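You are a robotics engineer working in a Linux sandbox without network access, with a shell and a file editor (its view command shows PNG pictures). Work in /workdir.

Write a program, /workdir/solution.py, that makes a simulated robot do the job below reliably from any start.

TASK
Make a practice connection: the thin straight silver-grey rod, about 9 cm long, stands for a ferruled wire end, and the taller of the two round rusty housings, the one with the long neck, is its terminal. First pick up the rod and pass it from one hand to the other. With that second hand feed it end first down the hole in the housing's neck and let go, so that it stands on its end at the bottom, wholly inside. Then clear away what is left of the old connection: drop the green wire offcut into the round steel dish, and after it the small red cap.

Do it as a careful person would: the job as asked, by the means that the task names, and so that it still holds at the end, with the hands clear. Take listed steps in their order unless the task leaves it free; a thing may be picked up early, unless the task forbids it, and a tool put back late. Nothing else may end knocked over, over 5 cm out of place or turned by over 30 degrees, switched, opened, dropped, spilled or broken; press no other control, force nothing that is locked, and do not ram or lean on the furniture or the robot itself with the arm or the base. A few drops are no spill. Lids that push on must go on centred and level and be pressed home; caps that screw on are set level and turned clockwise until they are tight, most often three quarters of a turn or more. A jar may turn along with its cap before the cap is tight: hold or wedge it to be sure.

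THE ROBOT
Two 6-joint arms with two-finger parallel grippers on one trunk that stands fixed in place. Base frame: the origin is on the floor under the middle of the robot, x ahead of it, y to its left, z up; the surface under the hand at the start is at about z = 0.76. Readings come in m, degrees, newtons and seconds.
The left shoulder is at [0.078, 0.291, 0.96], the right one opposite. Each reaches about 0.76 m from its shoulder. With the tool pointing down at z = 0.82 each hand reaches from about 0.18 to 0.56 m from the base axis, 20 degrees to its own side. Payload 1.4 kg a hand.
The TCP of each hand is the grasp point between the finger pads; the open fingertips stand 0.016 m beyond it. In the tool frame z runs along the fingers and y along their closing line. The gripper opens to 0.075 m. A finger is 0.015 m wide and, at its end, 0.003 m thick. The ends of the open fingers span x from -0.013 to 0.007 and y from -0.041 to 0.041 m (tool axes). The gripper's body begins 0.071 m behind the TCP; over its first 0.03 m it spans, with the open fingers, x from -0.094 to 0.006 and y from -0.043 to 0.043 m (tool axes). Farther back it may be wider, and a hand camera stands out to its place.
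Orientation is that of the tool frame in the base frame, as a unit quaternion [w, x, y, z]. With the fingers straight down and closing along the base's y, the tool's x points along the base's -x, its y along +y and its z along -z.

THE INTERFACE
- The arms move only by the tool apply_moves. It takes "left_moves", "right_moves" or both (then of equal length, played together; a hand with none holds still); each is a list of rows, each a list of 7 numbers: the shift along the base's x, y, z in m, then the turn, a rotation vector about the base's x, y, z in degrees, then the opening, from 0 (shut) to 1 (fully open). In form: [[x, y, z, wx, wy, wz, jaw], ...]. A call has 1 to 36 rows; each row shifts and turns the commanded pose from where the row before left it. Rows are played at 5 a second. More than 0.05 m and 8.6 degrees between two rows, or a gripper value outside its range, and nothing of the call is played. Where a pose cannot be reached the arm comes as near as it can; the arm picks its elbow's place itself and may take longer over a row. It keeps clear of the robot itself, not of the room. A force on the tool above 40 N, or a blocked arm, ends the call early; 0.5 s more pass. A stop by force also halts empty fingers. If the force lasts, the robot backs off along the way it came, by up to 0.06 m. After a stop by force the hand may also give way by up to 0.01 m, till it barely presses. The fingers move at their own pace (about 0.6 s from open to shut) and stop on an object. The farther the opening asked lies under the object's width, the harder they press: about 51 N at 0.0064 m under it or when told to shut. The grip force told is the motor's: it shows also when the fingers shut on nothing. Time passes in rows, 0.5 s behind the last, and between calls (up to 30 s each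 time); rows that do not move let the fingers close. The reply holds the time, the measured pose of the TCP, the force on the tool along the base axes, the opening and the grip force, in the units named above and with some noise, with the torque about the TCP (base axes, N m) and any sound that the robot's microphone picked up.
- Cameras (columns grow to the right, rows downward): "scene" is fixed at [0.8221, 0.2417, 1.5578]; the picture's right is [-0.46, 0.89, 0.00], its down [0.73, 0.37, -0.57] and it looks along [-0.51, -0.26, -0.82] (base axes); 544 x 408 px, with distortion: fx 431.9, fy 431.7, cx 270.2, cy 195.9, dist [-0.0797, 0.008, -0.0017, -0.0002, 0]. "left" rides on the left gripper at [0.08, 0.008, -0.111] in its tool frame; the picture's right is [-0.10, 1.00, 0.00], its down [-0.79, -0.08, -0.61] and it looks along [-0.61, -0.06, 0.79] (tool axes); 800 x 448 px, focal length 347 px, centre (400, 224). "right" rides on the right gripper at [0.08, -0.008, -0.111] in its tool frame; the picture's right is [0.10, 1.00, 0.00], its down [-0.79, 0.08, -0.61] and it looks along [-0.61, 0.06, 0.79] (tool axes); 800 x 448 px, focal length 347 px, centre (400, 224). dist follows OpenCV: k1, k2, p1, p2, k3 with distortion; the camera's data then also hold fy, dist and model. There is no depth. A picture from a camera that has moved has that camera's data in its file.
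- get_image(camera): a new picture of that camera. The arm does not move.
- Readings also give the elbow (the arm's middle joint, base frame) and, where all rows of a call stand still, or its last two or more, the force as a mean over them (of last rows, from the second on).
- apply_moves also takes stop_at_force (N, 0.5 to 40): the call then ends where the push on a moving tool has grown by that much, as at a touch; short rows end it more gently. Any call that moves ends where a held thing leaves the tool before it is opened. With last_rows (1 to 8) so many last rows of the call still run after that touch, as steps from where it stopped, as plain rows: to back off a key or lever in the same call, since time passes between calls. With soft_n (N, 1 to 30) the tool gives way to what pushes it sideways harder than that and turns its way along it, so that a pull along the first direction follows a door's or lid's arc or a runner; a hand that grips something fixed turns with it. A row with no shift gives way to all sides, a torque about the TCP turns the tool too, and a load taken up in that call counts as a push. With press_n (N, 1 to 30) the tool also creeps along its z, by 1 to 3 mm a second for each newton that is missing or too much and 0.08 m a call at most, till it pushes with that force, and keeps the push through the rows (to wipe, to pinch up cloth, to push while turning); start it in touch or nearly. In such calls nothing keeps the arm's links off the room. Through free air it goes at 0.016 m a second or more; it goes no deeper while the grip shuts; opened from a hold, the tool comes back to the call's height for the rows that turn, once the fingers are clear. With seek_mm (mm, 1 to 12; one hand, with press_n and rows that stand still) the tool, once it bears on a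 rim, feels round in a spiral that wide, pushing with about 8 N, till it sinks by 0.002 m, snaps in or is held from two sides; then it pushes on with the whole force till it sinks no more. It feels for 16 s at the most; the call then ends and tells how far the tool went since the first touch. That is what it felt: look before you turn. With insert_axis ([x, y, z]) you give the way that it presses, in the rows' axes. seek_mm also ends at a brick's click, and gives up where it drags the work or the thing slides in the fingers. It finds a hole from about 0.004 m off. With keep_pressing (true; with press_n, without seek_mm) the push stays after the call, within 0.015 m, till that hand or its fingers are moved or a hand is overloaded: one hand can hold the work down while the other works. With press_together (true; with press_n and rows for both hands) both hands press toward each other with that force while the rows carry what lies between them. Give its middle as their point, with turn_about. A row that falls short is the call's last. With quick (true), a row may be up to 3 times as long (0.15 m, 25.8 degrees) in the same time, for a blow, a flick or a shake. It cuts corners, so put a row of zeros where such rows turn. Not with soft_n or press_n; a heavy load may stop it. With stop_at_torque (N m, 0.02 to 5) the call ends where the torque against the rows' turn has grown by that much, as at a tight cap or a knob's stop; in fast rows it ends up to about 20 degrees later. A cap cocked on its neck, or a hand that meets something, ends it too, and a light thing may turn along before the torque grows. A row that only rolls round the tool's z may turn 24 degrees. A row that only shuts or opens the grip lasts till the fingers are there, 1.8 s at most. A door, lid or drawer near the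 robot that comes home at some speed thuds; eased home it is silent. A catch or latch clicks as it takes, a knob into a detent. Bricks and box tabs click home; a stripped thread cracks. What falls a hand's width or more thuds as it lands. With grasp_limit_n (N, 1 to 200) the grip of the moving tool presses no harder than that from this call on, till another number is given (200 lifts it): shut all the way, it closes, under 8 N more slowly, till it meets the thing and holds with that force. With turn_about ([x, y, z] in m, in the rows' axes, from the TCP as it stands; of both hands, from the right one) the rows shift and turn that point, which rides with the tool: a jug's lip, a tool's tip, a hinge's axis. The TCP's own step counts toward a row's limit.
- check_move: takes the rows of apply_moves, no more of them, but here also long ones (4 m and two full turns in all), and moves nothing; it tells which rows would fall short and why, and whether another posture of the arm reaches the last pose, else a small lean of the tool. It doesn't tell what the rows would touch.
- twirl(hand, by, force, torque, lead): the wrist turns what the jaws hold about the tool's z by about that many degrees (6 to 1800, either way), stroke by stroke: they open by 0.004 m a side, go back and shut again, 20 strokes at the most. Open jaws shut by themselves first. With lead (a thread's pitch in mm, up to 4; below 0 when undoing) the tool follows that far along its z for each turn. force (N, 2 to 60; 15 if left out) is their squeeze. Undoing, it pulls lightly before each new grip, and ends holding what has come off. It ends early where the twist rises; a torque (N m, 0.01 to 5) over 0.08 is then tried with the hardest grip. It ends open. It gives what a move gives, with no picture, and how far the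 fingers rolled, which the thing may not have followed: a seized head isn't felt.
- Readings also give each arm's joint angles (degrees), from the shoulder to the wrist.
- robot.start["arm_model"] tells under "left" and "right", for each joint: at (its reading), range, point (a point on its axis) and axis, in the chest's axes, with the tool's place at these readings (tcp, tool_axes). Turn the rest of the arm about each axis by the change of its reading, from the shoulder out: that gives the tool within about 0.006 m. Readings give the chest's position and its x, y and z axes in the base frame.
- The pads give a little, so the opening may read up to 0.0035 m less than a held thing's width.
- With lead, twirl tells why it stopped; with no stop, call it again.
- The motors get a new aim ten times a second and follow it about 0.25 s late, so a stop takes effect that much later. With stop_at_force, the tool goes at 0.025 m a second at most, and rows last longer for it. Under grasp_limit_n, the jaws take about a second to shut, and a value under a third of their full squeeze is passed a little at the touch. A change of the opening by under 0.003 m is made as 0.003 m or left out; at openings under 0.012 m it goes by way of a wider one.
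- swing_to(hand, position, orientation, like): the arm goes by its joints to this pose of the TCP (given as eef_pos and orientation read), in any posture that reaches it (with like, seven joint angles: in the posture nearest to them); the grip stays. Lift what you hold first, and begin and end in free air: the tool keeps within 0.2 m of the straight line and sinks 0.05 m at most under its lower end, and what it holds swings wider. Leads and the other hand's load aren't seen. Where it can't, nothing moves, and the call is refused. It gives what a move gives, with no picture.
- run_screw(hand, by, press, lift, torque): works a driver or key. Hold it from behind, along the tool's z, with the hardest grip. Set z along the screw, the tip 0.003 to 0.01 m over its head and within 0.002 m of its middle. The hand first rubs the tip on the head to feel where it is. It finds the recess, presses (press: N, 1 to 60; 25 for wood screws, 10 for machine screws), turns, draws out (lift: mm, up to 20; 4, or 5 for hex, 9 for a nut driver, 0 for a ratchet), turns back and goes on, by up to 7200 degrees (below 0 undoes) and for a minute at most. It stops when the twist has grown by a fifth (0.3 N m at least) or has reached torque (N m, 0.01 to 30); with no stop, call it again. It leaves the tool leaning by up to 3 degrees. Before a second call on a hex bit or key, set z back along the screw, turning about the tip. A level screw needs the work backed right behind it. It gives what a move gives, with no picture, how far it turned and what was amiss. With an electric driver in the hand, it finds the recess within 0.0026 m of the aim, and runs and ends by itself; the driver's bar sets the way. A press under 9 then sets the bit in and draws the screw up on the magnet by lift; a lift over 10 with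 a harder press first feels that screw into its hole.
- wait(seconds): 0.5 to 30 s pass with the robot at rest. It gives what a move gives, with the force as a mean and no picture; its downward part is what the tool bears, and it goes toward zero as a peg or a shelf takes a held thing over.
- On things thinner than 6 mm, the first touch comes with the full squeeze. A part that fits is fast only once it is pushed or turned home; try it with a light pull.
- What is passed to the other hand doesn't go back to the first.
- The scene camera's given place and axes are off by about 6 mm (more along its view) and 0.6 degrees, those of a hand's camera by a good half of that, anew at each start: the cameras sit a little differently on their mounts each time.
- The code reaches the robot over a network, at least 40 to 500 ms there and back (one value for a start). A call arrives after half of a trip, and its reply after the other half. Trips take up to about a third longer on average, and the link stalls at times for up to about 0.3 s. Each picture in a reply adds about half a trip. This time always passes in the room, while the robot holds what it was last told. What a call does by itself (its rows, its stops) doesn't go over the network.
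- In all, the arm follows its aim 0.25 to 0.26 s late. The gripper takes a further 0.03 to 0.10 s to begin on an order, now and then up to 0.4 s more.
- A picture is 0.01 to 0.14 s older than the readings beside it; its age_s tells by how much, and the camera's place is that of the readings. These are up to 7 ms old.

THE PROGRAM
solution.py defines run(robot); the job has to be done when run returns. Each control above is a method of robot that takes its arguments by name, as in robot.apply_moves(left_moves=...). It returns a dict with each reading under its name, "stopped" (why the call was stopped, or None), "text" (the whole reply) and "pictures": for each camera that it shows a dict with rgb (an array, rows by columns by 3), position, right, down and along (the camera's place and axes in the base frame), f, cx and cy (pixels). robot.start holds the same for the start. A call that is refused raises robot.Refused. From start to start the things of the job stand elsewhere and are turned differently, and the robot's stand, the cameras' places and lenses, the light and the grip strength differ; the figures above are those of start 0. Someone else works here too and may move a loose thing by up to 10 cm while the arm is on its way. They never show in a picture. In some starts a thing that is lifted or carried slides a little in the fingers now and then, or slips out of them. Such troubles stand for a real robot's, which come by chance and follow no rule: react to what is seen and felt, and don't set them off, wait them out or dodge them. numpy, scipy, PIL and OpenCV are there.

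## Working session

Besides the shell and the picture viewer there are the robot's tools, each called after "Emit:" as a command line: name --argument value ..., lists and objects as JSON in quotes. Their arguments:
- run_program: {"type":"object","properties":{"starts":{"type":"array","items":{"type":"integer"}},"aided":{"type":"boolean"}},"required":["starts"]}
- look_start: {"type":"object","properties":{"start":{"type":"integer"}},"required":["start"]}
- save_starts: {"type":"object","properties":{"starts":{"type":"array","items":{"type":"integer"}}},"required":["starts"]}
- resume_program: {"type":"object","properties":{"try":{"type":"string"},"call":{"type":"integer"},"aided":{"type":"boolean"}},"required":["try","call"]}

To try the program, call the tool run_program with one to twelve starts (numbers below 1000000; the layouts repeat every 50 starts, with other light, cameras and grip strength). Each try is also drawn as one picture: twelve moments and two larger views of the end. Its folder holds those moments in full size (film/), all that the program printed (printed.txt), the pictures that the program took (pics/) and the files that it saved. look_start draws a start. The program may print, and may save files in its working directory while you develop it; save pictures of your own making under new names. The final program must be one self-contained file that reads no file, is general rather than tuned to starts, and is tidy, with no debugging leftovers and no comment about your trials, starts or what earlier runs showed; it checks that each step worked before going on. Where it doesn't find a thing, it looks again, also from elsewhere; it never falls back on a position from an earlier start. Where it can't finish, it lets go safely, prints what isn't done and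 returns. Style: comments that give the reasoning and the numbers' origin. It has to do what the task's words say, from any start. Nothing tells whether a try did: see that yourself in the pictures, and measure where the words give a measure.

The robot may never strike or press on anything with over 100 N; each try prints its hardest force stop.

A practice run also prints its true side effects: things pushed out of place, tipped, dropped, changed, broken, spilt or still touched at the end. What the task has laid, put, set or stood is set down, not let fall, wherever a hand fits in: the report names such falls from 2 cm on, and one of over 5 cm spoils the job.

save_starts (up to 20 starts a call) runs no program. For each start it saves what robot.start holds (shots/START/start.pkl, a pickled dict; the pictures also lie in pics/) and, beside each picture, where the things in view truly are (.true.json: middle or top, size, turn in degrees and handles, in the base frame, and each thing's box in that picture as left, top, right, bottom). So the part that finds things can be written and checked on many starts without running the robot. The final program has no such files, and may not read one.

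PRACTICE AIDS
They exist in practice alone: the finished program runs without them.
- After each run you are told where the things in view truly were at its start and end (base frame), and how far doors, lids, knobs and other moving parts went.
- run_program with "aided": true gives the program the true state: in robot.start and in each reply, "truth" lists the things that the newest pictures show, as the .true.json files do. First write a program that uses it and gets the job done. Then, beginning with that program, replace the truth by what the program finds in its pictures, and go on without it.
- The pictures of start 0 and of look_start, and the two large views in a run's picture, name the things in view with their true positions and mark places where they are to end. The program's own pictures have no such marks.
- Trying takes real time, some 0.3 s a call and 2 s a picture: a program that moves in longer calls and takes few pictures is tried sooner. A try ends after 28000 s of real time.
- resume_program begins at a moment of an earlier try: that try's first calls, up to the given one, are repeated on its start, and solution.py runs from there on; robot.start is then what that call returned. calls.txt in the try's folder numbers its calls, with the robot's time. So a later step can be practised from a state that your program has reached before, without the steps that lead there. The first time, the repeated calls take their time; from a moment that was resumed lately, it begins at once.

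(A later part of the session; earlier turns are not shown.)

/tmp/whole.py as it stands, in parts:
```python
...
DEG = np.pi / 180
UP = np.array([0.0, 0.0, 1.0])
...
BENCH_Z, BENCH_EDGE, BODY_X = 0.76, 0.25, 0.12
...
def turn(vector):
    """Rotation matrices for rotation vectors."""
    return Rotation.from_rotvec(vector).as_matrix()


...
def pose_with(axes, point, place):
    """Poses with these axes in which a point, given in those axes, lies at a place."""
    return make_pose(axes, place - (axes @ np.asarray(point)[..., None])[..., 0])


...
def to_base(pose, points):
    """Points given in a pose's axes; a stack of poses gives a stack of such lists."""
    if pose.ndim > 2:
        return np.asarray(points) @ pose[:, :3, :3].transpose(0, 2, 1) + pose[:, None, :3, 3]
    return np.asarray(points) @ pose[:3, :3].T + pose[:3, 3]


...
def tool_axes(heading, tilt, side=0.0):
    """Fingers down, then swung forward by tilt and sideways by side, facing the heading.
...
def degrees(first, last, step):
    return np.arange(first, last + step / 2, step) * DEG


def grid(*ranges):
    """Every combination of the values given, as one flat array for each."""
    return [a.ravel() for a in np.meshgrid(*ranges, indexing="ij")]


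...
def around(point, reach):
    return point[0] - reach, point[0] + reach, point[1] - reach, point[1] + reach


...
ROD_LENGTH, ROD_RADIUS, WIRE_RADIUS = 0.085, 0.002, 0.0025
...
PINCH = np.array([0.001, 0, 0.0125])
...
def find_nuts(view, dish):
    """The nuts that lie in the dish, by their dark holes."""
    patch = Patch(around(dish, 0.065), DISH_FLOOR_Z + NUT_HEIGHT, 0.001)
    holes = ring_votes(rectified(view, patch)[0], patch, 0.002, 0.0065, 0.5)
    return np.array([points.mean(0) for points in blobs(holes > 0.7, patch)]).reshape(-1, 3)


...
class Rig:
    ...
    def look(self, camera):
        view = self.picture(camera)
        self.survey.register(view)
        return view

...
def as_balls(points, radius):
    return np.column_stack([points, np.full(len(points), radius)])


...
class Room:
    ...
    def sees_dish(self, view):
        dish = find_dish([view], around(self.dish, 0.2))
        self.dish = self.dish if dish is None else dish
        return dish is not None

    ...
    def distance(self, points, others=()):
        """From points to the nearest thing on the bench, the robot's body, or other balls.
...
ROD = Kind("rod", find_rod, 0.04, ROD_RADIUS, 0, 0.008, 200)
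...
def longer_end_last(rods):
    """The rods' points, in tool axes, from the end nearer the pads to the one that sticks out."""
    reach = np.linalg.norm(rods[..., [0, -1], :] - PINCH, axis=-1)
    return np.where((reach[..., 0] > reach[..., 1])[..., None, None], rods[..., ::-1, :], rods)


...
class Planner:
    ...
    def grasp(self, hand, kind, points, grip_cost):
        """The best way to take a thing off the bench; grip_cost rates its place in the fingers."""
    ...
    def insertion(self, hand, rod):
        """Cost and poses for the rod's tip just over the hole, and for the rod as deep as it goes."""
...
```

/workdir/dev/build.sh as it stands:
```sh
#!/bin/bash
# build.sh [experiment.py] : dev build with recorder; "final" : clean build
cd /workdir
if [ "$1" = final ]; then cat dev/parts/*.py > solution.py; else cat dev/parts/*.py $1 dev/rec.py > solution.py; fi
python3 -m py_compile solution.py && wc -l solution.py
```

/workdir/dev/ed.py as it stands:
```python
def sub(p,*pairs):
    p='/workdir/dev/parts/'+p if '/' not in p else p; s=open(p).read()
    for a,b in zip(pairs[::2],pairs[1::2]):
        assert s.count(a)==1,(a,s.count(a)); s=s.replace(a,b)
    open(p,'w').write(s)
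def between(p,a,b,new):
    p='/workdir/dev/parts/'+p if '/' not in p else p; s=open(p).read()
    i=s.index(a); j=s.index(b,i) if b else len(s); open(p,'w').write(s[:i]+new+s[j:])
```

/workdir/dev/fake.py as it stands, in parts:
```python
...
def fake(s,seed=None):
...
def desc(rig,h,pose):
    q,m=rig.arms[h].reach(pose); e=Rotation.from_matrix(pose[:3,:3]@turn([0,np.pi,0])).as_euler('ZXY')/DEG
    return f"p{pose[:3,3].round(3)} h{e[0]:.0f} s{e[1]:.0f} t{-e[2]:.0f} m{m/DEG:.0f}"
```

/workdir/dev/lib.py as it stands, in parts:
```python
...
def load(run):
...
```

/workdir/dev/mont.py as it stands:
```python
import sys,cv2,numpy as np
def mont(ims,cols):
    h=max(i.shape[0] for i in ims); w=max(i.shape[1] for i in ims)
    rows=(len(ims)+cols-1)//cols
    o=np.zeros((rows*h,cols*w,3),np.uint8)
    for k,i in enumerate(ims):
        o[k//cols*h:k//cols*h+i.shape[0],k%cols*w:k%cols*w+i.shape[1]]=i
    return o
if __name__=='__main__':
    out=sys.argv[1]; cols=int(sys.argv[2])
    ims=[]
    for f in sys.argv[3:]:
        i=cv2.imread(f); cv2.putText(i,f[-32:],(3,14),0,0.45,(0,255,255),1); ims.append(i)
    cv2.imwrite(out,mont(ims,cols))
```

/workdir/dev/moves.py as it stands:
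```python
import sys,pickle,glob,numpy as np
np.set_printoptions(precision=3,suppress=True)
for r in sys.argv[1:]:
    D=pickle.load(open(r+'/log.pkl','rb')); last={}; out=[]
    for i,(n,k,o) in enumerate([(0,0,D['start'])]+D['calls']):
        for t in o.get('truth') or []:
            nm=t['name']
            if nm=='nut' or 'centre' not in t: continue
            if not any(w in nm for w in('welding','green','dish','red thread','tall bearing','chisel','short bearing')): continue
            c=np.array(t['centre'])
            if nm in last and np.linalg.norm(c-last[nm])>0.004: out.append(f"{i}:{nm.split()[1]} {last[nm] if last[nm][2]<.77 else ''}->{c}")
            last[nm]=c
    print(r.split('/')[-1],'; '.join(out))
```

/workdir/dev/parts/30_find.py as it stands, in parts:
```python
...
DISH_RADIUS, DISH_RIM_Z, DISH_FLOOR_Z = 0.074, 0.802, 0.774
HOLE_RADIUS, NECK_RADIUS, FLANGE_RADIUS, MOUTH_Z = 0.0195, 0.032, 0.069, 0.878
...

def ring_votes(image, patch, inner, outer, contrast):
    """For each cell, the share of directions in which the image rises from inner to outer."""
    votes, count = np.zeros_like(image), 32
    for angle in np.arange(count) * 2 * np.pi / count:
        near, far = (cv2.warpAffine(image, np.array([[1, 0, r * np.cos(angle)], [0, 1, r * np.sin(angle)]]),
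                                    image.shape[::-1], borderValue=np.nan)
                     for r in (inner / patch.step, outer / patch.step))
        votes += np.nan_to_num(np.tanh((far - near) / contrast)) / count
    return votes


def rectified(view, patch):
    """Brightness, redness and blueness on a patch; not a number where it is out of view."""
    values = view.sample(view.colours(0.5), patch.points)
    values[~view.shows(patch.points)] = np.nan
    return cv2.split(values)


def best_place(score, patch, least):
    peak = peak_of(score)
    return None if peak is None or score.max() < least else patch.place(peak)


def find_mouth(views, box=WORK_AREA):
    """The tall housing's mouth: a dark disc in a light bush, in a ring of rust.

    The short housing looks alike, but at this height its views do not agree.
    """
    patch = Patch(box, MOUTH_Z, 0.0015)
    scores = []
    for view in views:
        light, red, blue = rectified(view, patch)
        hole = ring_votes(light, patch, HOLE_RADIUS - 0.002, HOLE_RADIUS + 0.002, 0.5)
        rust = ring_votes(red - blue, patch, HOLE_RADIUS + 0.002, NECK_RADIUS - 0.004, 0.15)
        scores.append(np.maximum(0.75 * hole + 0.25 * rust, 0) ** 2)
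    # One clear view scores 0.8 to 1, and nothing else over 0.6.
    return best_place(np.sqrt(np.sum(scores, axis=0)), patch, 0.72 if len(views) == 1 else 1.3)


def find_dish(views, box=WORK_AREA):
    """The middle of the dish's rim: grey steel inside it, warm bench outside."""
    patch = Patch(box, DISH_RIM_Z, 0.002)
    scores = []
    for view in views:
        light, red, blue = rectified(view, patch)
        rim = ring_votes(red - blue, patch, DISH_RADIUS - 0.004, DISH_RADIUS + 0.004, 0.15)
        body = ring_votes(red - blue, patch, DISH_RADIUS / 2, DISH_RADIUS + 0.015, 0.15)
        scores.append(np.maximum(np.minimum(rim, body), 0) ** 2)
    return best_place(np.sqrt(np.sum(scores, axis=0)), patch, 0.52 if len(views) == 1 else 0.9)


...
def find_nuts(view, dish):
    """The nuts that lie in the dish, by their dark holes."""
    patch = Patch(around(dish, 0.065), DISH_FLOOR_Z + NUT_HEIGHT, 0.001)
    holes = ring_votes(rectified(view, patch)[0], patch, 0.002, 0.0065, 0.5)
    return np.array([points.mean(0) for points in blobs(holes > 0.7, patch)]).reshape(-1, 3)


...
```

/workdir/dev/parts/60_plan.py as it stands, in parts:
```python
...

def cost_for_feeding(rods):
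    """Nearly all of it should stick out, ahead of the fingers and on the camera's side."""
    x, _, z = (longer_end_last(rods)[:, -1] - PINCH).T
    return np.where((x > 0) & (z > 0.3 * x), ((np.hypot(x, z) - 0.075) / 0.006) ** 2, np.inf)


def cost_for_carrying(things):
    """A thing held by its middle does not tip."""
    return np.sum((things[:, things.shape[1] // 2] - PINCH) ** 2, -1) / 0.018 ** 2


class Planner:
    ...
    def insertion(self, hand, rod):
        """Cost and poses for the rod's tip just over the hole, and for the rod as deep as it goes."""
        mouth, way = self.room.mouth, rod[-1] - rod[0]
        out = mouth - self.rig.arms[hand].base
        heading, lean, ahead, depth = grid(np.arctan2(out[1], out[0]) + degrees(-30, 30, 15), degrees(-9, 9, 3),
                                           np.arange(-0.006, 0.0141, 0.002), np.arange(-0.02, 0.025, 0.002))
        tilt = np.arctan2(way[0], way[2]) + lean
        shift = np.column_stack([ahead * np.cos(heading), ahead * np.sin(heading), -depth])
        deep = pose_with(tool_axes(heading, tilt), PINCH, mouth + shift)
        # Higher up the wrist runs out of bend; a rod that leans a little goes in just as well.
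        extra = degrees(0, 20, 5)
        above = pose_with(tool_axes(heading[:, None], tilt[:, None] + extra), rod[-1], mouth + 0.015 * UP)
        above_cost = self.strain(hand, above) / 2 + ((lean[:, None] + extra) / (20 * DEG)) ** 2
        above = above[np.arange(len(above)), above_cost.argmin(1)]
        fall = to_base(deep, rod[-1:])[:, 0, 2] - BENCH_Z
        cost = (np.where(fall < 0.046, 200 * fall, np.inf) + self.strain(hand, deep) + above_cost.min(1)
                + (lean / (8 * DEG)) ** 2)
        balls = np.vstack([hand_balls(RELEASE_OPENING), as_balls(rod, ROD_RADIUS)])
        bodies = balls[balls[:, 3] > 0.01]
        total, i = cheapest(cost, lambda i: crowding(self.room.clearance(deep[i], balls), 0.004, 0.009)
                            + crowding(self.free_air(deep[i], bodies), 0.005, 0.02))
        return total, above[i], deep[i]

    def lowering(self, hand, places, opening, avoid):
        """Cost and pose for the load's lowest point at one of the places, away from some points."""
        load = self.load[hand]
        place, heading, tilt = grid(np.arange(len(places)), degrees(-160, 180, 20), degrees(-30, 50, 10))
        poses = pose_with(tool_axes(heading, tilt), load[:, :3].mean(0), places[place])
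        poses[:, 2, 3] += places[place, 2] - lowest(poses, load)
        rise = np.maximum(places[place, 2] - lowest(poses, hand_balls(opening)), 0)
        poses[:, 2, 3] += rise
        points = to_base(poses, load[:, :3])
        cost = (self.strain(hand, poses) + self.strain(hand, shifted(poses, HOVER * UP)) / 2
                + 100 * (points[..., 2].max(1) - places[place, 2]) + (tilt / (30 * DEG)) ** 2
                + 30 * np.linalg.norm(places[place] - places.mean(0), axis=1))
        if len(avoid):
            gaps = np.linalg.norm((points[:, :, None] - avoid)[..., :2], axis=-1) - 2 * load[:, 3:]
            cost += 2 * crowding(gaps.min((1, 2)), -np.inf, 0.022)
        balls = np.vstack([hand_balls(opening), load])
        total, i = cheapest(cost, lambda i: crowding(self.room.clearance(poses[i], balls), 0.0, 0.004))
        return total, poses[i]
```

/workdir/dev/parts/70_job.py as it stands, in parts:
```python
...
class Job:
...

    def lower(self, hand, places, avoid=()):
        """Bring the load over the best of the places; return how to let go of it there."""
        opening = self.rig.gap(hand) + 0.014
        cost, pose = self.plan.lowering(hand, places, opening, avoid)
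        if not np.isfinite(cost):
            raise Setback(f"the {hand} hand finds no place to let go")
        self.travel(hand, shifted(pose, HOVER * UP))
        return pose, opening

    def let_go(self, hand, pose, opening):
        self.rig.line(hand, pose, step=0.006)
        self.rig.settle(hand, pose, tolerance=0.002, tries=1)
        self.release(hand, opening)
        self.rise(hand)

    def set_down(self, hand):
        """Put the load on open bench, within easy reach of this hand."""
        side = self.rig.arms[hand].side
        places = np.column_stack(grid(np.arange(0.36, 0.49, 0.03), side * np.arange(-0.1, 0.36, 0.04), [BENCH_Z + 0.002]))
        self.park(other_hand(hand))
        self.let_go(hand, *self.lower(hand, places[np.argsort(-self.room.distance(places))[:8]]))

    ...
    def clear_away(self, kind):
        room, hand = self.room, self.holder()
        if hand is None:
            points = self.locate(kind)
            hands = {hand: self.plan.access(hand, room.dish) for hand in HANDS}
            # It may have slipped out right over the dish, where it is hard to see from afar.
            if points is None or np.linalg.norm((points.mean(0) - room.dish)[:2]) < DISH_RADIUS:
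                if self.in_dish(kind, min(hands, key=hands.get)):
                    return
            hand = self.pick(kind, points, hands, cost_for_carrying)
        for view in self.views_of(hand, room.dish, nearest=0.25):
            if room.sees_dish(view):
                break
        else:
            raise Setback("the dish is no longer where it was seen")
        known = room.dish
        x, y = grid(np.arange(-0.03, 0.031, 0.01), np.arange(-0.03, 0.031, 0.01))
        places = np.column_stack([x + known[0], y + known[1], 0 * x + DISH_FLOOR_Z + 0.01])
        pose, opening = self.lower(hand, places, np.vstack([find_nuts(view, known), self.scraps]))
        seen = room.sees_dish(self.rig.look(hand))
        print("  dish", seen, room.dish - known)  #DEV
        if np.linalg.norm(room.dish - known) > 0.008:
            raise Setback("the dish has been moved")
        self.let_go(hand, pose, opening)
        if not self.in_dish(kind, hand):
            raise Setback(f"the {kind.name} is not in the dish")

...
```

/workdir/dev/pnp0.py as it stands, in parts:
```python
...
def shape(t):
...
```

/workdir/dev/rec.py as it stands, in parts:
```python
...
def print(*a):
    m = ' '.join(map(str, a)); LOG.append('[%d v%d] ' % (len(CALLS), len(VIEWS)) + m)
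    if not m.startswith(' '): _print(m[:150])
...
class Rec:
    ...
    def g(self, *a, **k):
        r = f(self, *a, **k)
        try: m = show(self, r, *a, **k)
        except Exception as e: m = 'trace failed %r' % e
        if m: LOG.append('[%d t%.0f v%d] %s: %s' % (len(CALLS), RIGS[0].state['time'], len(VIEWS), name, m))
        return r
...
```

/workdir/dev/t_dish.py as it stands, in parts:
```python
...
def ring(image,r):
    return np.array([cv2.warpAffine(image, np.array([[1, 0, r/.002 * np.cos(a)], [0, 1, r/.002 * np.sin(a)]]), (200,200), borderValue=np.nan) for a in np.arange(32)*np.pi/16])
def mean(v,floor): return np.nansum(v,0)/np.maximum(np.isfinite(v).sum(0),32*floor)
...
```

```bash
cd /workdir/dev && python3 - <<'E'
from ed import *
between('30_find.py','def ring_votes','def rectified','''def ring(image, patch, radius):
    """For each of 32 directions, the image as it is that far from each cell."""
    return np.array([cv2.warpAffine(image, np.column_stack([np.eye(2), way * radius / patch.step]),
                                    image.shape[::-1], borderValue=np.nan)
                     for way in turn(np.outer(np.arange(32) * np.pi / 16, UP))[:, :2, 0]])


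def rises(image, patch, inner, outer, contrast):
    """For each direction and cell, from -1 to 1: whether the image rises from inner to outer."""
    return np.tanh((ring(image, patch, outer) - ring(image, patch, inner)) / contrast)


def share_of(votes, quorum=1.0):
    """The mean vote; directions that are not seen count against it only under the quorum."""
    return np.nansum(votes, 0) / np.maximum(np.isfinite(votes).sum(0), quorum * len(votes))


''')
sub('30_find.py','''        hole = ring_votes(light, patch, HOLE_RADIUS - 0.002, HOLE_RADIUS + 0.002, 0.5)
        rust = ring_votes(red - blue, patch, HOLE_RADIUS + 0.002, NECK_RADIUS - 0.004, 0.15)
        scores.append(np.maximum(0.75 * hole + 0.25 * rust, 0) ** 2)''','''        hole = rises(light, patch, HOLE_RADIUS - 0.002, HOLE_RADIUS + 0.002, 0.5)
        rust = rises(red - blue, patch, HOLE_RADIUS + 0.002, NECK_RADIUS - 0.004, 0.15)
        scores.append(np.maximum(0.75 * share_of(hole) + 0.25 * share_of(rust), 0) ** 2)''',
'''        rim = ring_votes(red - blue, patch, DISH_RADIUS - 0.004, DISH_RADIUS + 0.004, 0.15)
        body = ring_votes(red - blue, patch, DISH_RADIUS / 2, DISH_RADIUS + 0.015, 0.15)
        scores.append(np.maximum(np.minimum(rim, body), 0) ** 2)
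    return best_place(np.sqrt(np.sum(scores, axis=0)), patch, 0.52 if len(views) == 1 else 0.9)''',
'''        # What is as dark as the fingers tells nothing. From close by only half of the rim may show.
        warmth = np.where(light > -1.3, red - blue, np.nan)
        rim = rises(warmth, patch, DISH_RADIUS - 0.004, DISH_RADIUS + 0.004, 0.1)
        body = rises(warmth, patch, DISH_RADIUS / 2, DISH_RADIUS + 0.015, 0.1)
        scores.append(np.maximum(share_of(np.minimum(rim, body), 0.55), 0) ** 2)
    return best_place(np.sqrt(np.sum(scores, axis=0)), patch, 0.65 if len(views) == 1 else 1.2)''',
'''    holes = ring_votes(rectified(view, patch)[0], patch, 0.002, 0.0065, 0.5)''','''    holes = share_of(rises(rectified(view, patch)[0], patch, 0.002, 0.0065, 0.5))''')
E
cat > t_dish2.py <<'E'
import sys; sys.path.insert(0,'/workdir/dev')
from lib import *
from collections import Counter
C=Counter()
for r in sys.argv[1:]:
    r=r.split('/')[-1]; D=load(r); d=np.array([t for c in D['calls'] for t in c[2].get('truth') or [] if 'parts dish' in t['name']][0]['centre']); d[2]=DISH_RIM_Z
    f=find_dish(D['V'][2:13]); out=[None if f is None else ((f-d)*1e3).round(1)[:2]]
    for i,v in enumerate(D['V']):
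        if i<13: continue
        f=find_dish([v],around(d,.2)); k='views' if v.tag.startswith('views_of < clear') else 'hover' if v.tag.startswith('clear_away') else 'in_dish' if 'in_dish' in v.tag else v.camera=='scene' and 'scene' or 'other'
        res='none' if f is None else 'ok' if np.linalg.norm(f-d)<.008 else 'wrong'; C[k,res]+=1
        if res=='wrong': out.append((i,k,((f-d)*1e3).round(0)[:2]))
    print(r,out)
print(sorted(C.items()))
E
python3 t_dish2.py ../runs/011_* ../runs/010_*
```

```text
011_start10 [array([ 1. , -1.1])]
011_start11 [array([1.7, 3.1])]
011_start12 [array([1.7, 3.2])]
011_start14 [array([0.6, 0. ])]
011_start15 [array([ 1.3, -0.2])]
011_start16 [array([ 1.8, -0.4])]
011_start18 [array([ 2.7, -1.1])]
011_start4 [array([0.3, 0.2])]
011_start5 [array([ 0.4, -0.4])]
011_start6 [array([ 1.9, -3.1])]
011_start7 [array([ 1.3, -1.3])]
011_start8 [array([0.1, 2.1])]
010_start1 [array([1.8, 1.5])]
010_start11 [array([1.3, 3.1])]
010_start13 [array([ 2.7, -0.1])]
010_start2 [array([0., 0.])]
010_start3 [array([2.3, 1.1])]
010_start5 [array([ 0.5, -0.2])]
010_start6 [array([ 2., -3.])]
010_start9 [array([ 0.4, -1.2])]
[(('hover', 'none'), 6), (('hover', 'ok'), 32), (('in_dish', 'none'), 3), (('in_dish', 'ok'), 53), (('other', 'none'), 272), (('other', 'ok'), 103), (('scene', 'none'), 9), (('scene', 'ok'), 58), (('views', 'none'), 1), (('views', 'ok'), 49)]
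```

```bash
cd /workdir/dev && python3 - <<'E'
from ed import *
sub('70_job.py','''        seen = room.sees_dish(self.rig.look(hand))
        print("  dish", seen, room.dish - known)  #DEV
        if np.linalg.norm(room.dish - known) > 0.008:''','''        seen = any(room.sees_dish(self.rig.look(camera)) for camera in (hand, "scene"))
        print("  dish", seen, room.dish - known)  #DEV
        if np.linalg.norm(room.dish - known) > 0.01:''')
E
cat fake.py t_ins.py t_far.py
```

```text
import sys,time; sys.path.insert(0,'/workdir/dev')
from lib import *
import copy
class FakeRig(Rig):
    def __init__(s,start):
        s.arms={h:Arm(h,start) for h in HANDS}; s.survey=Survey(s.arms)
        s.dead_ends={h:[] for h in HANDS}; s.tools={h:s.parking(h) for h in HANDS}; s.gaps=dict.fromkeys(HANDS,.075)
    def tool(s,h): return s.tools[h]
    def gap(s,h): return s.gaps[h]
if not os.path.exists('/tmp/room0.pkl'):
    D=tour(TOURS[0]); R=Room(D['V'][1:14]); pickle.dump(R.__dict__,open('/tmp/room0.pkl','wb'))
def fake(s,seed=None):
    T=truths(s); st=pickle.load(open(f'/workdir/shots/{s}/start.pkl','rb'))
    R=Room.__new__(Room); R.__dict__.update(pickle.load(open('/tmp/room0.pkl','rb')))
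    m=np.array([*T['housing']['centre'][:2],MOUTH_Z]); R.clutter=R.clutter+np.append((m-R.mouth)[:2],[0,0,0]); R.mouth=m; R.corner=m+[.135,.2,0]
    R.dish=np.array([*T['dish']['centre'][:2],DISH_RIM_Z]); R.cap=np.array(T['cap']['centre'])
    rig=FakeRig(st)
    a=np.radians(T['rod']['yaw']); rod=np.array(T['rod']['centre'])+np.outer(np.linspace(-.5,.5,17)*ROD_LENGTH,[np.cos(a),np.sin(a),0])
    a=np.radians(T['wire']['yaw']+90); u=np.linspace(-.5,.5,17); wire=np.array(T['wire']['centre'])+np.outer(u*.08,[np.cos(a),np.sin(a),0])+np.outer((u**2*4-.5)*.018,[-np.sin(a),np.cos(a),0])
    return rig,R,Planner(rig,R),rod,wire
def desc(rig,h,pose):
    q,m=rig.arms[h].reach(pose); e=Rotation.from_matrix(pose[:3,:3]@turn([0,np.pi,0])).as_euler('ZXY')/DEG
    return f"p{pose[:3,3].round(3)} h{e[0]:.0f} s{e[1]:.0f} t{-e[2]:.0f} m{m/DEG:.0f}"
from fake import *
for s in (0,):
  rig,R,P,rod,wire=fake(s)
  for x in (.56,.61,.66):
    for y in (-.05,.05):
        R.mouth=np.array([x,y,MOUTH_Z]); R.corner=R.mouth+[.135,.2,0]; R.clutter=np.zeros((0,5)); R.dish=np.array([x-.19,y+.1,DISH_RIM_Z])
        for a in (40,50,55,60,70):
            r=rod_in_second_hand(a*DEG); c,ab,dp=P.insertion('left',r)
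            print(x,y,a,'%.1f'%c,desc(rig,'left',ab),'|',desc(rig,'left',dp),'fall %.3f'%(to_base(dp,r[-1])[2]-BENCH_Z),'clear %.4f'%R.clearance(dp[None],np.vstack([hand_balls(RELEASE_OPENING),as_balls(r,ROD_RADIUS)]))[0])
from fake import *
from multiprocessing import Pool
def one(s):
    rig,R,P,rod,wire=fake(s); out=[]
    for kind,pts,gc in ((ROD,rod,cost_for_passing),(WIRE,wire,cost_for_carrying)):
        g=min([P.grasp(h,kind,pts,gc) for h in HANDS],key=lambda g:g.cost)
        out.append(f"{g.hand[0]} {g.cost:.1f} o{g.opening*1e3:.0f} {desc(rig,g.hand,g.pose)}" if g.cost>2.2 else '-')
    return f"{s} "+' | '.join(out)
with Pool(2) as p:
    for l in p.map(one,range(40)):
        if l.count('-')!=2 or 'p[' in l: print(l)
```

```bash
cd /workdir/dev && python3 t_ins.py | cut -c1-170
```

```text
0.56 -0.05 40 8.5 p[ 0.549 -0.042  0.976] h-35 s0 t45 m17 | p[ 0.559 -0.049  0.88 ] h-35 s0 t40 m19 fall 0.036 clear 0.0050
0.56 -0.05 50 9.0 p[ 0.55  -0.043  0.975] h-35 s0 t52 m33 | p[ 0.558 -0.049  0.881] h-35 s0 t47 m35 fall 0.038 clear 0.0048
0.56 -0.05 55 9.4 p[ 0.549 -0.043  0.974] h-35 s0 t57 m43 | p[ 0.557 -0.048  0.882] h-35 s0 t52 m44 fall 0.040 clear 0.0048
0.56 -0.05 60 9.7 p[ 0.549 -0.042  0.973] h-35 s0 t62 m51 | p[ 0.557 -0.048  0.886] h-35 s0 t57 m51 fall 0.045 clear 0.0059
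0.56 -0.05 70 10.8 p[ 0.55  -0.043  0.972] h-35 s0 t69 m60 | p[ 0.558 -0.048  0.884] h-35 s0 t64 m59 fall 0.045 clear 0.0044
0.56 0.05 40 8.2 p[0.552 0.054 0.976] h-27 s0 t42 m33 | p[0.559 0.05  0.879] h-27 s0 t37 m38 fall 0.035 clear 0.0047
0.56 0.05 50 8.9 p[0.549 0.055 0.975] h-27 s0 t52 m53 | p[0.558 0.051 0.881] h-27 s0 t47 m55 fall 0.038 clear 0.0048
0.56 0.05 55 9.3 p[0.548 0.056 0.974] h-27 s0 t57 m60 | p[0.557 0.051 0.882] h-27 s0 t52 m62 fall 0.040 clear 0.0048
0.56 0.05 60 9.6 p[0.547 0.056 0.973] h-27 s0 t62 m67 | p[0.556 0.052 0.886] h-27 s0 t57 m68 fall 0.045 clear 0.0059
0.56 0.05 70 10.7 p[0.55  0.055 0.972] h-27 s0 t69 m65 | p[0.557 0.051 0.884] h-27 s0 t64 m63 fall 0.045 clear 0.0044
0.61 -0.05 40 10.9 p[ 0.591 -0.038  0.974] h-32 s0 t51 m14 | p[ 0.605 -0.047  0.885] h-32 s0 t46 m9 fall 0.043 clear 0.0057
0.61 -0.05 50 9.3 p[ 0.596 -0.041  0.974] h-32 s0 t55 m21 | p[ 0.608 -0.048  0.883] h-32 s0 t50 m19 fall 0.040 clear 0.0052
0.61 -0.05 55 9.5 p[ 0.599 -0.043  0.974] h-32 s0 t57 m24 | p[ 0.607 -0.048  0.882] h-32 s0 t52 m24 fall 0.040 clear 0.0048
0.61 -0.05 60 9.9 p[ 0.598 -0.042  0.973] h-32 s0 t62 m35 | p[ 0.607 -0.048  0.886] h-32 s0 t57 m34 fall 0.045 clear 0.0059
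0.61 -0.05 70 10.9 p[ 0.6   -0.044  0.972] h-32 s0 t69 m45 | p[ 0.608 -0.048  0.884] h-32 s0 t64 m44 fall 0.045 clear 0.0044
0.61 0.05 40 8.5 p[0.595 0.057 0.975] h-24 s-0 t47 m27 | p[0.609 0.05  0.879] h-24 s0 t37 m14 fall 0.035 clear 0.0047
0.61 0.05 50 9.0 p[0.599 0.055 0.975] h-24 s0 t52 m36 | p[0.608 0.051 0.881] h-24 s-0 t47 m38 fall 0.038 clear 0.0048
0.61 0.05 55 9.3 p[0.598 0.055 0.974] h-24 s0 t57 m45 | p[0.607 0.051 0.882] h-24 s0 t52 m46 fall 0.040 clear 0.0048
0.61 0.05 60 9.7 p[0.597 0.056 0.973] h-24 s0 t62 m53 | p[0.606 0.052 0.886] h-24 s0 t57 m53 fall 0.045 clear 0.0059
0.61 0.05 70 10.8 p[0.599 0.055 0.972] h-24 s0 t69 m62 | p[0.607 0.051 0.884] h-24 s0 t64 m61 fall 0.045 clear 0.0044
0.66 -0.05 40 inf p[ 0.663 -0.056  0.977] h-60 s0 t31 m-90 | p[ 0.654 -0.04   0.909] h-60 s0 t31 m-70 fall 0.065 clear -0.0007
0.66 -0.05 50 12.3 p[ 0.639 -0.038  0.972] h-30 s0 t61 m16 | p[ 0.653 -0.046  0.886] h-30 s0 t56 m7 fall 0.045 clear 0.0046
0.66 -0.05 55 10.6 p[ 0.642 -0.039  0.972] h-30 s0 t63 m19 | p[ 0.656 -0.048  0.883] h-30 s0 t58 m10 fall 0.043 clear 0.0045
0.66 -0.05 60 10.2 p[ 0.644 -0.041  0.972] h-30 s0 t65 m21 | p[ 0.658 -0.049  0.885] h-30 s0 t60 m14 fall 0.044 clear 0.0052
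0.66 -0.05 70 11.1 p[ 0.65  -0.044  0.972] h-30 s0 t69 m26 | p[ 0.658 -0.049  0.884] h-30 s0 t64 m23 fall 0.045 clear 0.0044
0.66 0.05 40 10.6 p[0.639 0.059 0.974] h-23 s0 t51 m15 | p[0.654 0.052 0.885] h-23 s0 t46 m11 fall 0.043 clear 0.0057
0.66 0.05 50 9.3 p[0.645 0.056 0.974] h-23 s0 t55 m22 | p[0.657 0.051 0.883] h-23 s0 t50 m20 fall 0.040 clear 0.0052
0.66 0.05 55 9.5 p[0.648 0.055 0.974] h-23 s0 t57 m25 | p[0.657 0.051 0.882] h-23 s0 t52 m25 fall 0.040 clear 0.0048
0.66 0.05 60 9.9 p[0.647 0.055 0.973] h-23 s0 t62 m36 | p[0.656 0.052 0.886] h-23 s0 t57 m35 fall 0.045 clear 0.0059
0.66 0.05 70 10.9 p[0.649 0.054 0.972] h-23 s0 t69 m46 | p[0.657 0.051 0.884] h-23 s0 t64 m45 fall 0.045 clear 0.0044
```

```bash
cd /workdir/dev && cat > t_repick.py <<'E'
from fake import *
from multiprocessing import Pool
def one(k):
    rng=np.random.default_rng(k); s=k%40; rig,R,P,rod,wire=fake(s)
    for _ in range(100):
        c=np.array([rng.uniform(.29,.56),rng.uniform(-.15,.15),BENCH_Z+.002]); a=rng.uniform(0,np.pi)
        pts=c+np.outer(np.linspace(-.5,.5,17)*ROD_LENGTH,[np.cos(a),np.sin(a),0])
        if R.distance(pts).min()>.004: break
    h='left'; t=time.time(); g=P.grasp(h,ROD,pts,cost_for_feeding); t=time.time()-t
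    o=f"{k} c{c[:2].round(2)} a{a/DEG:.0f} near {R.distance(pts).min():.3f} {g.cost:.1f} "
    if not np.isfinite(g.cost): return o+'NONE any: %.1f'%P.grasp(h,ROD,pts,cost_for_carrying).cost
    load=longer_end_last(g.load); w=load[-1]-load[0]; ci,ab,dp=P.insertion(h,load)
    return o+f"{desc(rig,h,g.pose)} o{g.opening*1e3:.0f} ang {np.arctan2(w[0],w[2])/DEG:.0f} out {np.linalg.norm(load[-1]-PINCH)*1e3:.0f} ins {ci:.1f} fall {to_base(dp,load[-1])[2]-BENCH_Z:.3f} ({t:.1f}s)"
with Pool(2) as p:
    for l in p.map(one,range(int(sys.argv[1]))): print(l)
E
python3 t_repick.py 40
```

```text
0 c[ 0.46 -0.07] a7 near 0.016 4.8 p[ 0.426 -0.075  0.776] h-153 s0 t-18 m21 o31 ang 72 out 74 ins 10.2 fall 0.046 (0.1s)
1 c[0.3  0.08] a97 near 0.009 2.8 p[0.302 0.034 0.776] h-83 s-0 t-18 m24 o24 ang 72 out 80 ins 9.1 fall 0.042 (0.1s)
2 c[ 0.36 -0.06] a147 near 0.016 21.6 p[ 0.345 -0.055  0.776] h-173 s0 t-27 m8 o40 ang 63 out 53 ins inf fall 0.085 (0.1s)
3 c[ 0.31 -0.08] a144 near 0.067 6.6 p[ 0.287 -0.064  0.776] h-176 s0 t-15 m11 o40 ang 75 out 69 ins inf fall 0.069 (0.1s)
4 c[0.44 0.12] a86 near 0.018 1.2 p[0.439 0.157 0.776] h86 s0 t-18 m25 o24 ang 72 out 74 ins 10.3 fall 0.046 (0.2s)
5 c[ 0.37 -0.13] a69 near 0.073 1.6 p[ 0.381 -0.1    0.776] h59 s0 t-18 m17 o27 ang 72 out 74 ins 10.3 fall 0.046 (0.1s)
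6 c[ 0.47 -0.05] a122 near 0.006 inf NONE any: 5.0
7 c[ 0.35 -0.06] a157 near 0.074 3.2 p[ 0.316 -0.048  0.776] h-173 s0 t-21 m11 o35 ang 69 out 74 ins 10.0 fall 0.046 (0.1s)
8 c[0.5  0.11] a70 near 0.032 1.4 p[0.515 0.146 0.776] h70 s0 t-18 m25 o24 ang 72 out 74 ins 10.3 fall 0.046 (0.2s)
9 c[ 0.52 -0.06] a109 near 0.016 7.3 p[ 0.513 -0.024  0.776] h79 s-3 t-18 m12 o35 ang 72 out 80 ins 9.2 fall 0.042 (0.1s)
10 c[ 0.55 -0.09] a149 near 0.012 inf NONE any: inf
11 c[ 0.32 -0.  ] a108 near 0.032 3.1 p[ 0.334 -0.035  0.776] h-92 s3 t-15 m14 o31 ang 75 out 74 ins 10.7 fall 0.046 (0.1s)
12 c[ 0.34 -0.05] a41 near 0.061 1.2 p[ 0.311 -0.069  0.776] h-139 s0 t-18 m30 o24 ang 72 out 74 ins 10.3 fall 0.046 (0.1s)
13 c[0.52 0.11] a146 near 0.064 5.7 p[0.497 0.129 0.776] h96 s0 t-18 m11 o48 ang 72 out 74 ins 10.3 fall 0.046 (0.1s)
14 c[0.46 0.07] a72 near 0.044 1.3 p[0.476 0.106 0.776] h72 s0 t-18 m33 o24 ang 72 out 74 ins 10.2 fall 0.046 (0.1s)
15 c[0.48 0.09] a62 near 0.025 1.9 p[0.493 0.127 0.776] h72 s0 t-18 m34 o27 ang 72 out 74 ins 10.2 fall 0.046 (0.1s)
16 c[ 0.44 -0.02] a17 near 0.018 1.5 p[ 0.408 -0.032  0.776] h-153 s0 t-18 m19 o27 ang 72 out 74 ins 10.3 fall 0.046 (0.1s)
17 c[0.41 0.03] a133 near 0.010 5.5 p[0.385 0.062 0.776] h83 s0 t-18 m11 o48 ang 72 out 74 ins 10.3 fall 0.046 (0.1s)
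18 c[0.31 0.14] a102 near 0.054 0.9 p[0.32  0.105 0.776] h-78 s0 t-18 m32 o24 ang 72 out 74 ins 10.4 fall 0.046 (0.1s)
19 c[ 0.31 -0.06] a129 near 0.087 10.7 p[ 0.324 -0.073  0.776] h-1 s-3 t-15 m10 o48 ang 75 out 64 ins inf fall 0.075 (0.1s)
20 c[ 0.37 -0.01] a22 near 0.006 5.3 p[ 0.338 -0.024  0.776] h-138 s0 t-15 m38 o31 ang 75 out 69 ins inf fall 0.069 (0.1s)
21 c[0.31 0.04] a177 near 0.005 5.3 p[0.278 0.038 0.776] h-143 s0 t-18 m41 o40 ang 72 out 74 ins 10.2 fall 0.046 (0.1s)
22 c[0.52 0.1 ] a9 near 0.032 7.5 p[0.491 0.094 0.776] h-131 s-0 t-15 m23 o40 ang 75 out 69 ins inf fall 0.069 (0.1s)
23 c[ 0.34 -0.08] a129 near 0.037 10.2 p[ 0.318 -0.06   0.776] h179 s0 t-24 m2 o48 ang 66 out 74 ins 9.7 fall 0.046 (0.1s)
24 c[ 0.38 -0.03] a103 near 0.025 3.9 p[0.373 0.007 0.776] h73 s0 t-18 m13 o35 ang 72 out 74 ins 10.2 fall 0.046 (0.1s)
25 c[ 0.33 -0.15] a39 near 0.095 1.7 p[ 0.361 -0.126  0.776] h49 s0 t-18 m18 o27 ang 72 out 74 ins 10.2 fall 0.046 (0.1s)
26 c[ 0.46 -0.1 ] a100 near 0.049 37.3 p[ 0.462 -0.095  0.776] h70 s-3 t-15 m9 o35 ang 75 out 43 ins inf fall 0.096 (0.1s)
27 c[ 0.48 -0.06] a22 near 0.030 1.6 p[ 0.444 -0.069  0.776] h-158 s0 t-18 m13 o24 ang 72 out 74 ins 10.2 fall 0.046 (0.1s)
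28 c[ 0.3  -0.13] a59 near 0.140 1.5 p[ 0.318 -0.104  0.776] h49 s0 t-18 m22 o27 ang 72 out 74 ins 10.3 fall 0.046 (0.1s)
29 c[0.3 0. ] a93 near 0.041 1.8 p[ 0.304 -0.035  0.776] h-107 s0 t-18 m18 o31 ang 72 out 74 ins 10.2 fall 0.046 (0.1s)
30 c[ 0.35 -0.02] a17 near 0.069 1.2 p[ 0.319 -0.032  0.776] h-163 s-0 t-18 m19 o24 ang 72 out 74 ins 10.2 fall 0.046 (0.1s)
31 c[ 0.53 -0.13] a121 near 0.015 inf NONE any: 3.7
32 c[0.33 0.02] a68 near 0.043 1.1 p[ 0.319 -0.012  0.776] h-112 s0 t-18 m25 o24 ang 72 out 74 ins 10.3 fall 0.046 (0.1s)
33 c[0.49 0.01] a36 near 0.021 1.7 p[ 0.465 -0.009  0.776] h-144 s0 t-18 m22 o24 ang 72 out 74 ins 10.3 fall 0.046 (0.1s)
34 c[0.53 0.12] a94 near 0.014 1.4 p[0.525 0.157 0.776] h94 s0 t-18 m17 o24 ang 72 out 74 ins 10.2 fall 0.046 (0.1s)
35 c[0.41 0.12] a146 near 0.034 5.6 p[0.44  0.101 0.776] h-64 s3 t-15 m13 o35 ang 75 out 74 ins 10.7 fall 0.046 (0.1s)
36 c[ 0.33 -0.05] a74 near 0.020 2.4 p[ 0.316 -0.086  0.776] h-126 s0 t-18 m12 o31 ang 72 out 74 ins 10.3 fall 0.046 (0.1s)
37 c[0.48 0.05] a12 near 0.028 6.4 p[0.513 0.059 0.776] h62 s-3 t-15 m15 o48 ang 75 out 74 ins 10.7 fall 0.046 (0.1s)
38 c[ 0.42 -0.08] a130 near 0.006 inf NONE any: 2.8
39 c[0.43 0.01] a24 near 0.031 1.3 p[ 0.392 -0.003  0.776] h-156 s0 t-18 m16 o24 ang 72 out 74 ins 10.3 fall 0.046 (0.1s)
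```

```bash
cd /workdir/dev && python3 - <<'E'
from ed import *
between('60_plan.py','def cost_for_feeding','def cost_for_carrying','''def cost_for_feeding(rods):
    """All but a centimetre should stick out, on the camera's side and well ahead of the fingers.

    Failing that, it is taken by its middle, to be laid down more handily.
    """
    x, _, z = (longer_end_last(rods)[:, -1] - PINCH).T
    cost = ((np.hypot(x, z) - 0.073) / 0.003) ** 2 + ((np.arctan2(x, z) - 55 * DEG) / (8 * DEG)) ** 2
    return np.where(cost < 4.5, cost, 10 + cost_for_carrying(rods))


''')
sub('60_plan.py','fall < 0.046','fall < 0.055',
'''    def lowering(self, hand, places, opening, avoid):
        """Cost and pose for the load's lowest point at one of the places, away from some points."""
        load = self.load[hand]
        place, heading, tilt = grid(np.arange(len(places)), degrees(-160, 180, 20), degrees(-30, 50, 10))
        poses = pose_with(tool_axes(heading, tilt), load[:, :3].mean(0), places[place])
''','''    def lowering(self, hand, places, rolls, opening, avoid):
        """Cost and pose for the load's lowest point at one of the places, away from some points.

        The hand faces away from its shoulder, turned by one of the rolls.
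        """
        load, out = self.load[hand], places - self.rig.arms[hand].base
        place, roll, tilt = grid(np.arange(len(places)), rolls, degrees(-30, 50, 10))
        heading = np.arctan2(out[place, 1], out[place, 0]) + roll
        poses = pose_with(tool_axes(heading, tilt), load[:, :3].mean(0), places[place])
''')
sub('70_job.py','def lower(self, hand, places, avoid=()):','def lower(self, hand, places, rolls, avoid=()):',
'self.plan.lowering(hand, places, opening, avoid)','self.plan.lowering(hand, places, rolls, opening, avoid)',
'''        """Put the load on open bench, within easy reach of this hand."""''','''        """Put the load on open bench, across the arm's line: so it can be taken by either end."""''',
'''        self.let_go(hand, *self.lower(hand, places[np.argsort(-self.room.distance(places))[:8]]))''',
'''        places = places[np.argsort(-self.room.distance(places))[:8]]
        self.let_go(hand, *self.lower(hand, places, DEG * np.array([-90, -70, 70, 90])))''',
'''self.lower(hand, places, np.vstack([find_nuts(view, known), self.scraps]))''','''self.lower(hand, places, degrees(-120, 120, 15), np.vstack([find_nuts(view, known), self.scraps]))''')
E
cat > t_repick.py <<'E'
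from fake import *
from multiprocessing import Pool
def one(k):
    rng=np.random.default_rng(k); s=k%40; rig,R,P,rod,wire=fake(s); h='left' if k%4 else 'right'; side=rig.arms[h].side
    for _ in range(100):
        c=np.array([rng.uniform(.29,.56),rng.uniform(-.15,.15),BENCH_Z+.002]); a=rng.uniform(0,np.pi)
        pts=c+np.outer(np.linspace(-.5,.5,17)*ROD_LENGTH,[np.cos(a),np.sin(a),0])
        if R.distance(pts).min()>.004: break
    o=f"{k}{h[0]} c{c[:2].round(2)} a{a/DEG:.0f} near {R.distance(pts).min():.3f} "
    for n in range(3):
        g=P.grasp(h,ROD,pts,cost_for_feeding)
        if not np.isfinite(g.cost): return o+'NONE'
        load=longer_end_last(g.load); w=load[-1]-load[0]; ci,ab,dp=P.insertion(h,load)
        if np.isfinite(ci): return o+f"{g.cost:.1f} o{g.opening*1e3:.0f} ang {np.arctan2(w[0],w[2])/DEG:.0f} out {np.linalg.norm(load[-1]-PINCH)*1e3:.0f} ins {ci:.1f} fall {to_base(dp,load[-1])[2]-BENCH_Z:.3f}"
        P.load[h]=as_balls(load,ROD_RADIUS)
        places = np.column_stack(grid(np.arange(0.36, 0.49, 0.03), side * np.arange(-0.1, 0.36, 0.04), [BENCH_Z + 0.002]))
        places = places[np.argsort(-R.distance(places))[:8]]
        cl,pose=P.lowering(h,places,DEG*np.array([-90,-70,70,90]),.018,()); pts=to_base(pose,load); o+=f"-> down {cl:.1f} {pts[8].round(2)} "; pts[:,2]=BENCH_Z+.002; P.load[h]=np.zeros((0,4))
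    return o+'LOOP'
with Pool(2) as p:
    for l in p.map(one,range(int(sys.argv[1]))): print(l)
E
python3 t_repick.py 48
```

```text
0r c[ 0.46 -0.07] a7 near 0.016 7.2 o35 ang 60 out 74 ins 9.5 fall 0.044
1l c[0.3  0.08] a97 near 0.009 4.8 o27 ang 63 out 74 ins 9.6 fall 0.046
2l c[ 0.36 -0.06] a147 near 0.016 -> down 1.4 [0.39 0.3  0.77] 2.2 o24 ang 60 out 74 ins 9.6 fall 0.044
3l c[ 0.31 -0.08] a144 near 0.067 -> down 1.4 [0.39 0.3  0.77] 2.2 o24 ang 60 out 74 ins 9.6 fall 0.044
4r c[0.44 0.12] a86 near 0.018 -> down 2.6 [ 0.39 -0.3   0.77] 2.2 o24 ang 60 out 74 ins 9.5 fall 0.044
5l c[ 0.37 -0.13] a69 near 0.073 3.4 o31 ang 60 out 74 ins 9.5 fall 0.044
6l c[ 0.47 -0.05] a122 near 0.006 -> down 2.2 [0.39 0.3  0.77] 2.2 o24 ang 60 out 74 ins 9.6 fall 0.044
7l c[ 0.35 -0.06] a157 near 0.074 5.1 o35 ang 66 out 74 ins 9.6 fall 0.046
8r c[0.5  0.11] a70 near 0.032 -> down 2.3 [ 0.36 -0.26  0.77] 2.1 o24 ang 60 out 74 ins 9.5 fall 0.044
9l c[ 0.52 -0.06] a109 near 0.016 -> down 2.3 [0.39 0.3  0.76] 2.3 o24 ang 60 out 74 ins 9.7 fall 0.044
10l c[ 0.55 -0.09] a149 near 0.012 NONE
11l c[ 0.32 -0.  ] a108 near 0.032 6.8 o48 ang 63 out 74 ins 9.6 fall 0.046
12r c[ 0.34 -0.05] a41 near 0.061 9.4 o48 ang 60 out 74 ins 9.5 fall 0.044
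13l c[0.52 0.11] a146 near 0.064 6.6 o48 ang 60 out 74 ins 9.5 fall 0.044
14l c[0.46 0.07] a72 near 0.044 2.5 o24 ang 60 out 74 ins 9.5 fall 0.044
15l c[0.48 0.09] a62 near 0.025 3.1 o24 ang 60 out 74 ins 9.4 fall 0.044
16r c[ 0.44 -0.02] a17 near 0.018 -> down 1.9 [ 0.39 -0.3   0.76] 2.2 o24 ang 60 out 74 ins 9.5 fall 0.044
17l c[0.41 0.03] a133 near 0.010 6.5 o48 ang 60 out 74 ins 9.5 fall 0.044
18l c[0.31 0.14] a102 near 0.054 2.3 o24 ang 60 out 74 ins 9.6 fall 0.044
19l c[ 0.31 -0.06] a129 near 0.087 -> down 1.5 [0.42 0.3  0.77] 2.4 o27 ang 60 out 74 ins 9.5 fall 0.044
20r c[ 0.37 -0.01] a22 near 0.006 10.1 o48 ang 66 out 74 ins 9.7 fall 0.046
21l c[0.31 0.04] a177 near 0.005 8.0 o48 ang 66 out 74 ins 9.7 fall 0.046
22l c[0.52 0.1 ] a9 near 0.032 10.2 o40 ang 63 out 69 ins 10.7 fall 0.051
23l c[ 0.34 -0.08] a129 near 0.037 -> down 1.7 [0.39 0.3  0.77] 2.2 o24 ang 60 out 74 ins 9.6 fall 0.044
24r c[ 0.38 -0.03] a103 near 0.025 2.4 o24 ang 60 out 74 ins 9.5 fall 0.044
25l c[ 0.33 -0.15] a39 near 0.095 4.2 o27 ang 66 out 74 ins 9.6 fall 0.046
26l c[ 0.46 -0.1 ] a100 near 0.049 -> down 2.2 [0.42 0.3  0.77] 2.2 o24 ang 60 out 74 ins 9.5 fall 0.044
27l c[ 0.48 -0.06] a22 near 0.030 2.8 o24 ang 60 out 74 ins 9.4 fall 0.044
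28r c[ 0.3  -0.13] a59 near 0.140 2.6 o27 ang 63 out 74 ins 9.7 fall 0.046
29l c[0.3 0. ] a93 near 0.041 4.5 o35 ang 63 out 74 ins 9.5 fall 0.046
30l c[ 0.35 -0.02] a17 near 0.069 2.7 o27 ang 63 out 74 ins 9.5 fall 0.046
31l c[ 0.53 -0.13] a121 near 0.015 -> down 3.7 [0.45 0.3  0.76] 2.3 o24 ang 60 out 74 ins 9.5 fall 0.044
32r c[0.33 0.02] a68 near 0.043 5.0 o40 ang 60 out 74 ins 9.6 fall 0.044
33l c[0.49 0.01] a36 near 0.021 4.0 o24 ang 66 out 74 ins 9.7 fall 0.046
34l c[0.53 0.12] a94 near 0.014 2.6 o24 ang 60 out 74 ins 9.5 fall 0.044
35l c[0.41 0.12] a146 near 0.034 6.4 o48 ang 60 out 74 ins 9.5 fall 0.044
36r c[ 0.33 -0.05] a74 near 0.020 3.4 o31 ang 60 out 74 ins 9.4 fall 0.044
37l c[0.48 0.05] a12 near 0.028 9.7 o48 ang 69 out 74 ins 10.0 fall 0.046
38l c[ 0.42 -0.08] a130 near 0.006 -> down 1.7 [0.42 0.3  0.77] 2.3 o24 ang 60 out 74 ins 9.5 fall 0.044
39l c[0.43 0.01] a24 near 0.031 2.5 o24 ang 60 out 74 ins 9.5 fall 0.044
40r c[0.31 0.06] a166 near 0.064 3.4 o27 ang 66 out 74 ins 9.7 fall 0.046
41l c[0.55 0.08] a23 near 0.010 NONE
42l c[0.5  0.09] a23 near 0.047 6.9 o48 ang 60 out 74 ins 9.5 fall 0.044
43l c[ 0.47 -0.14] a4 near 0.005 -> down 2.6 [0.39 0.3  0.77] 2.1 o24 ang 60 out 74 ins 9.6 fall 0.044
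44r c[ 0.32 -0.07] a73 near 0.009 3.0 o31 ang 60 out 74 ins 9.4 fall 0.044
45l c[0.44 0.01] a137 near 0.044 -> down 6.1 [0.42 0.34 0.77] 2.3 o24 ang 60 out 74 ins 9.6 fall 0.044
46l c[0.49 0.11] a90 near 0.019 2.5 o24 ang 60 out 74 ins 9.5 fall 0.044
47l c[0.34 0.08] a143 near 0.021 9.2 o27 ang 72 out 74 ins 10.1 fall 0.048
```

```bash
cd /workdir/dev && ./build.sh
```

```text
1798 solution.py
```

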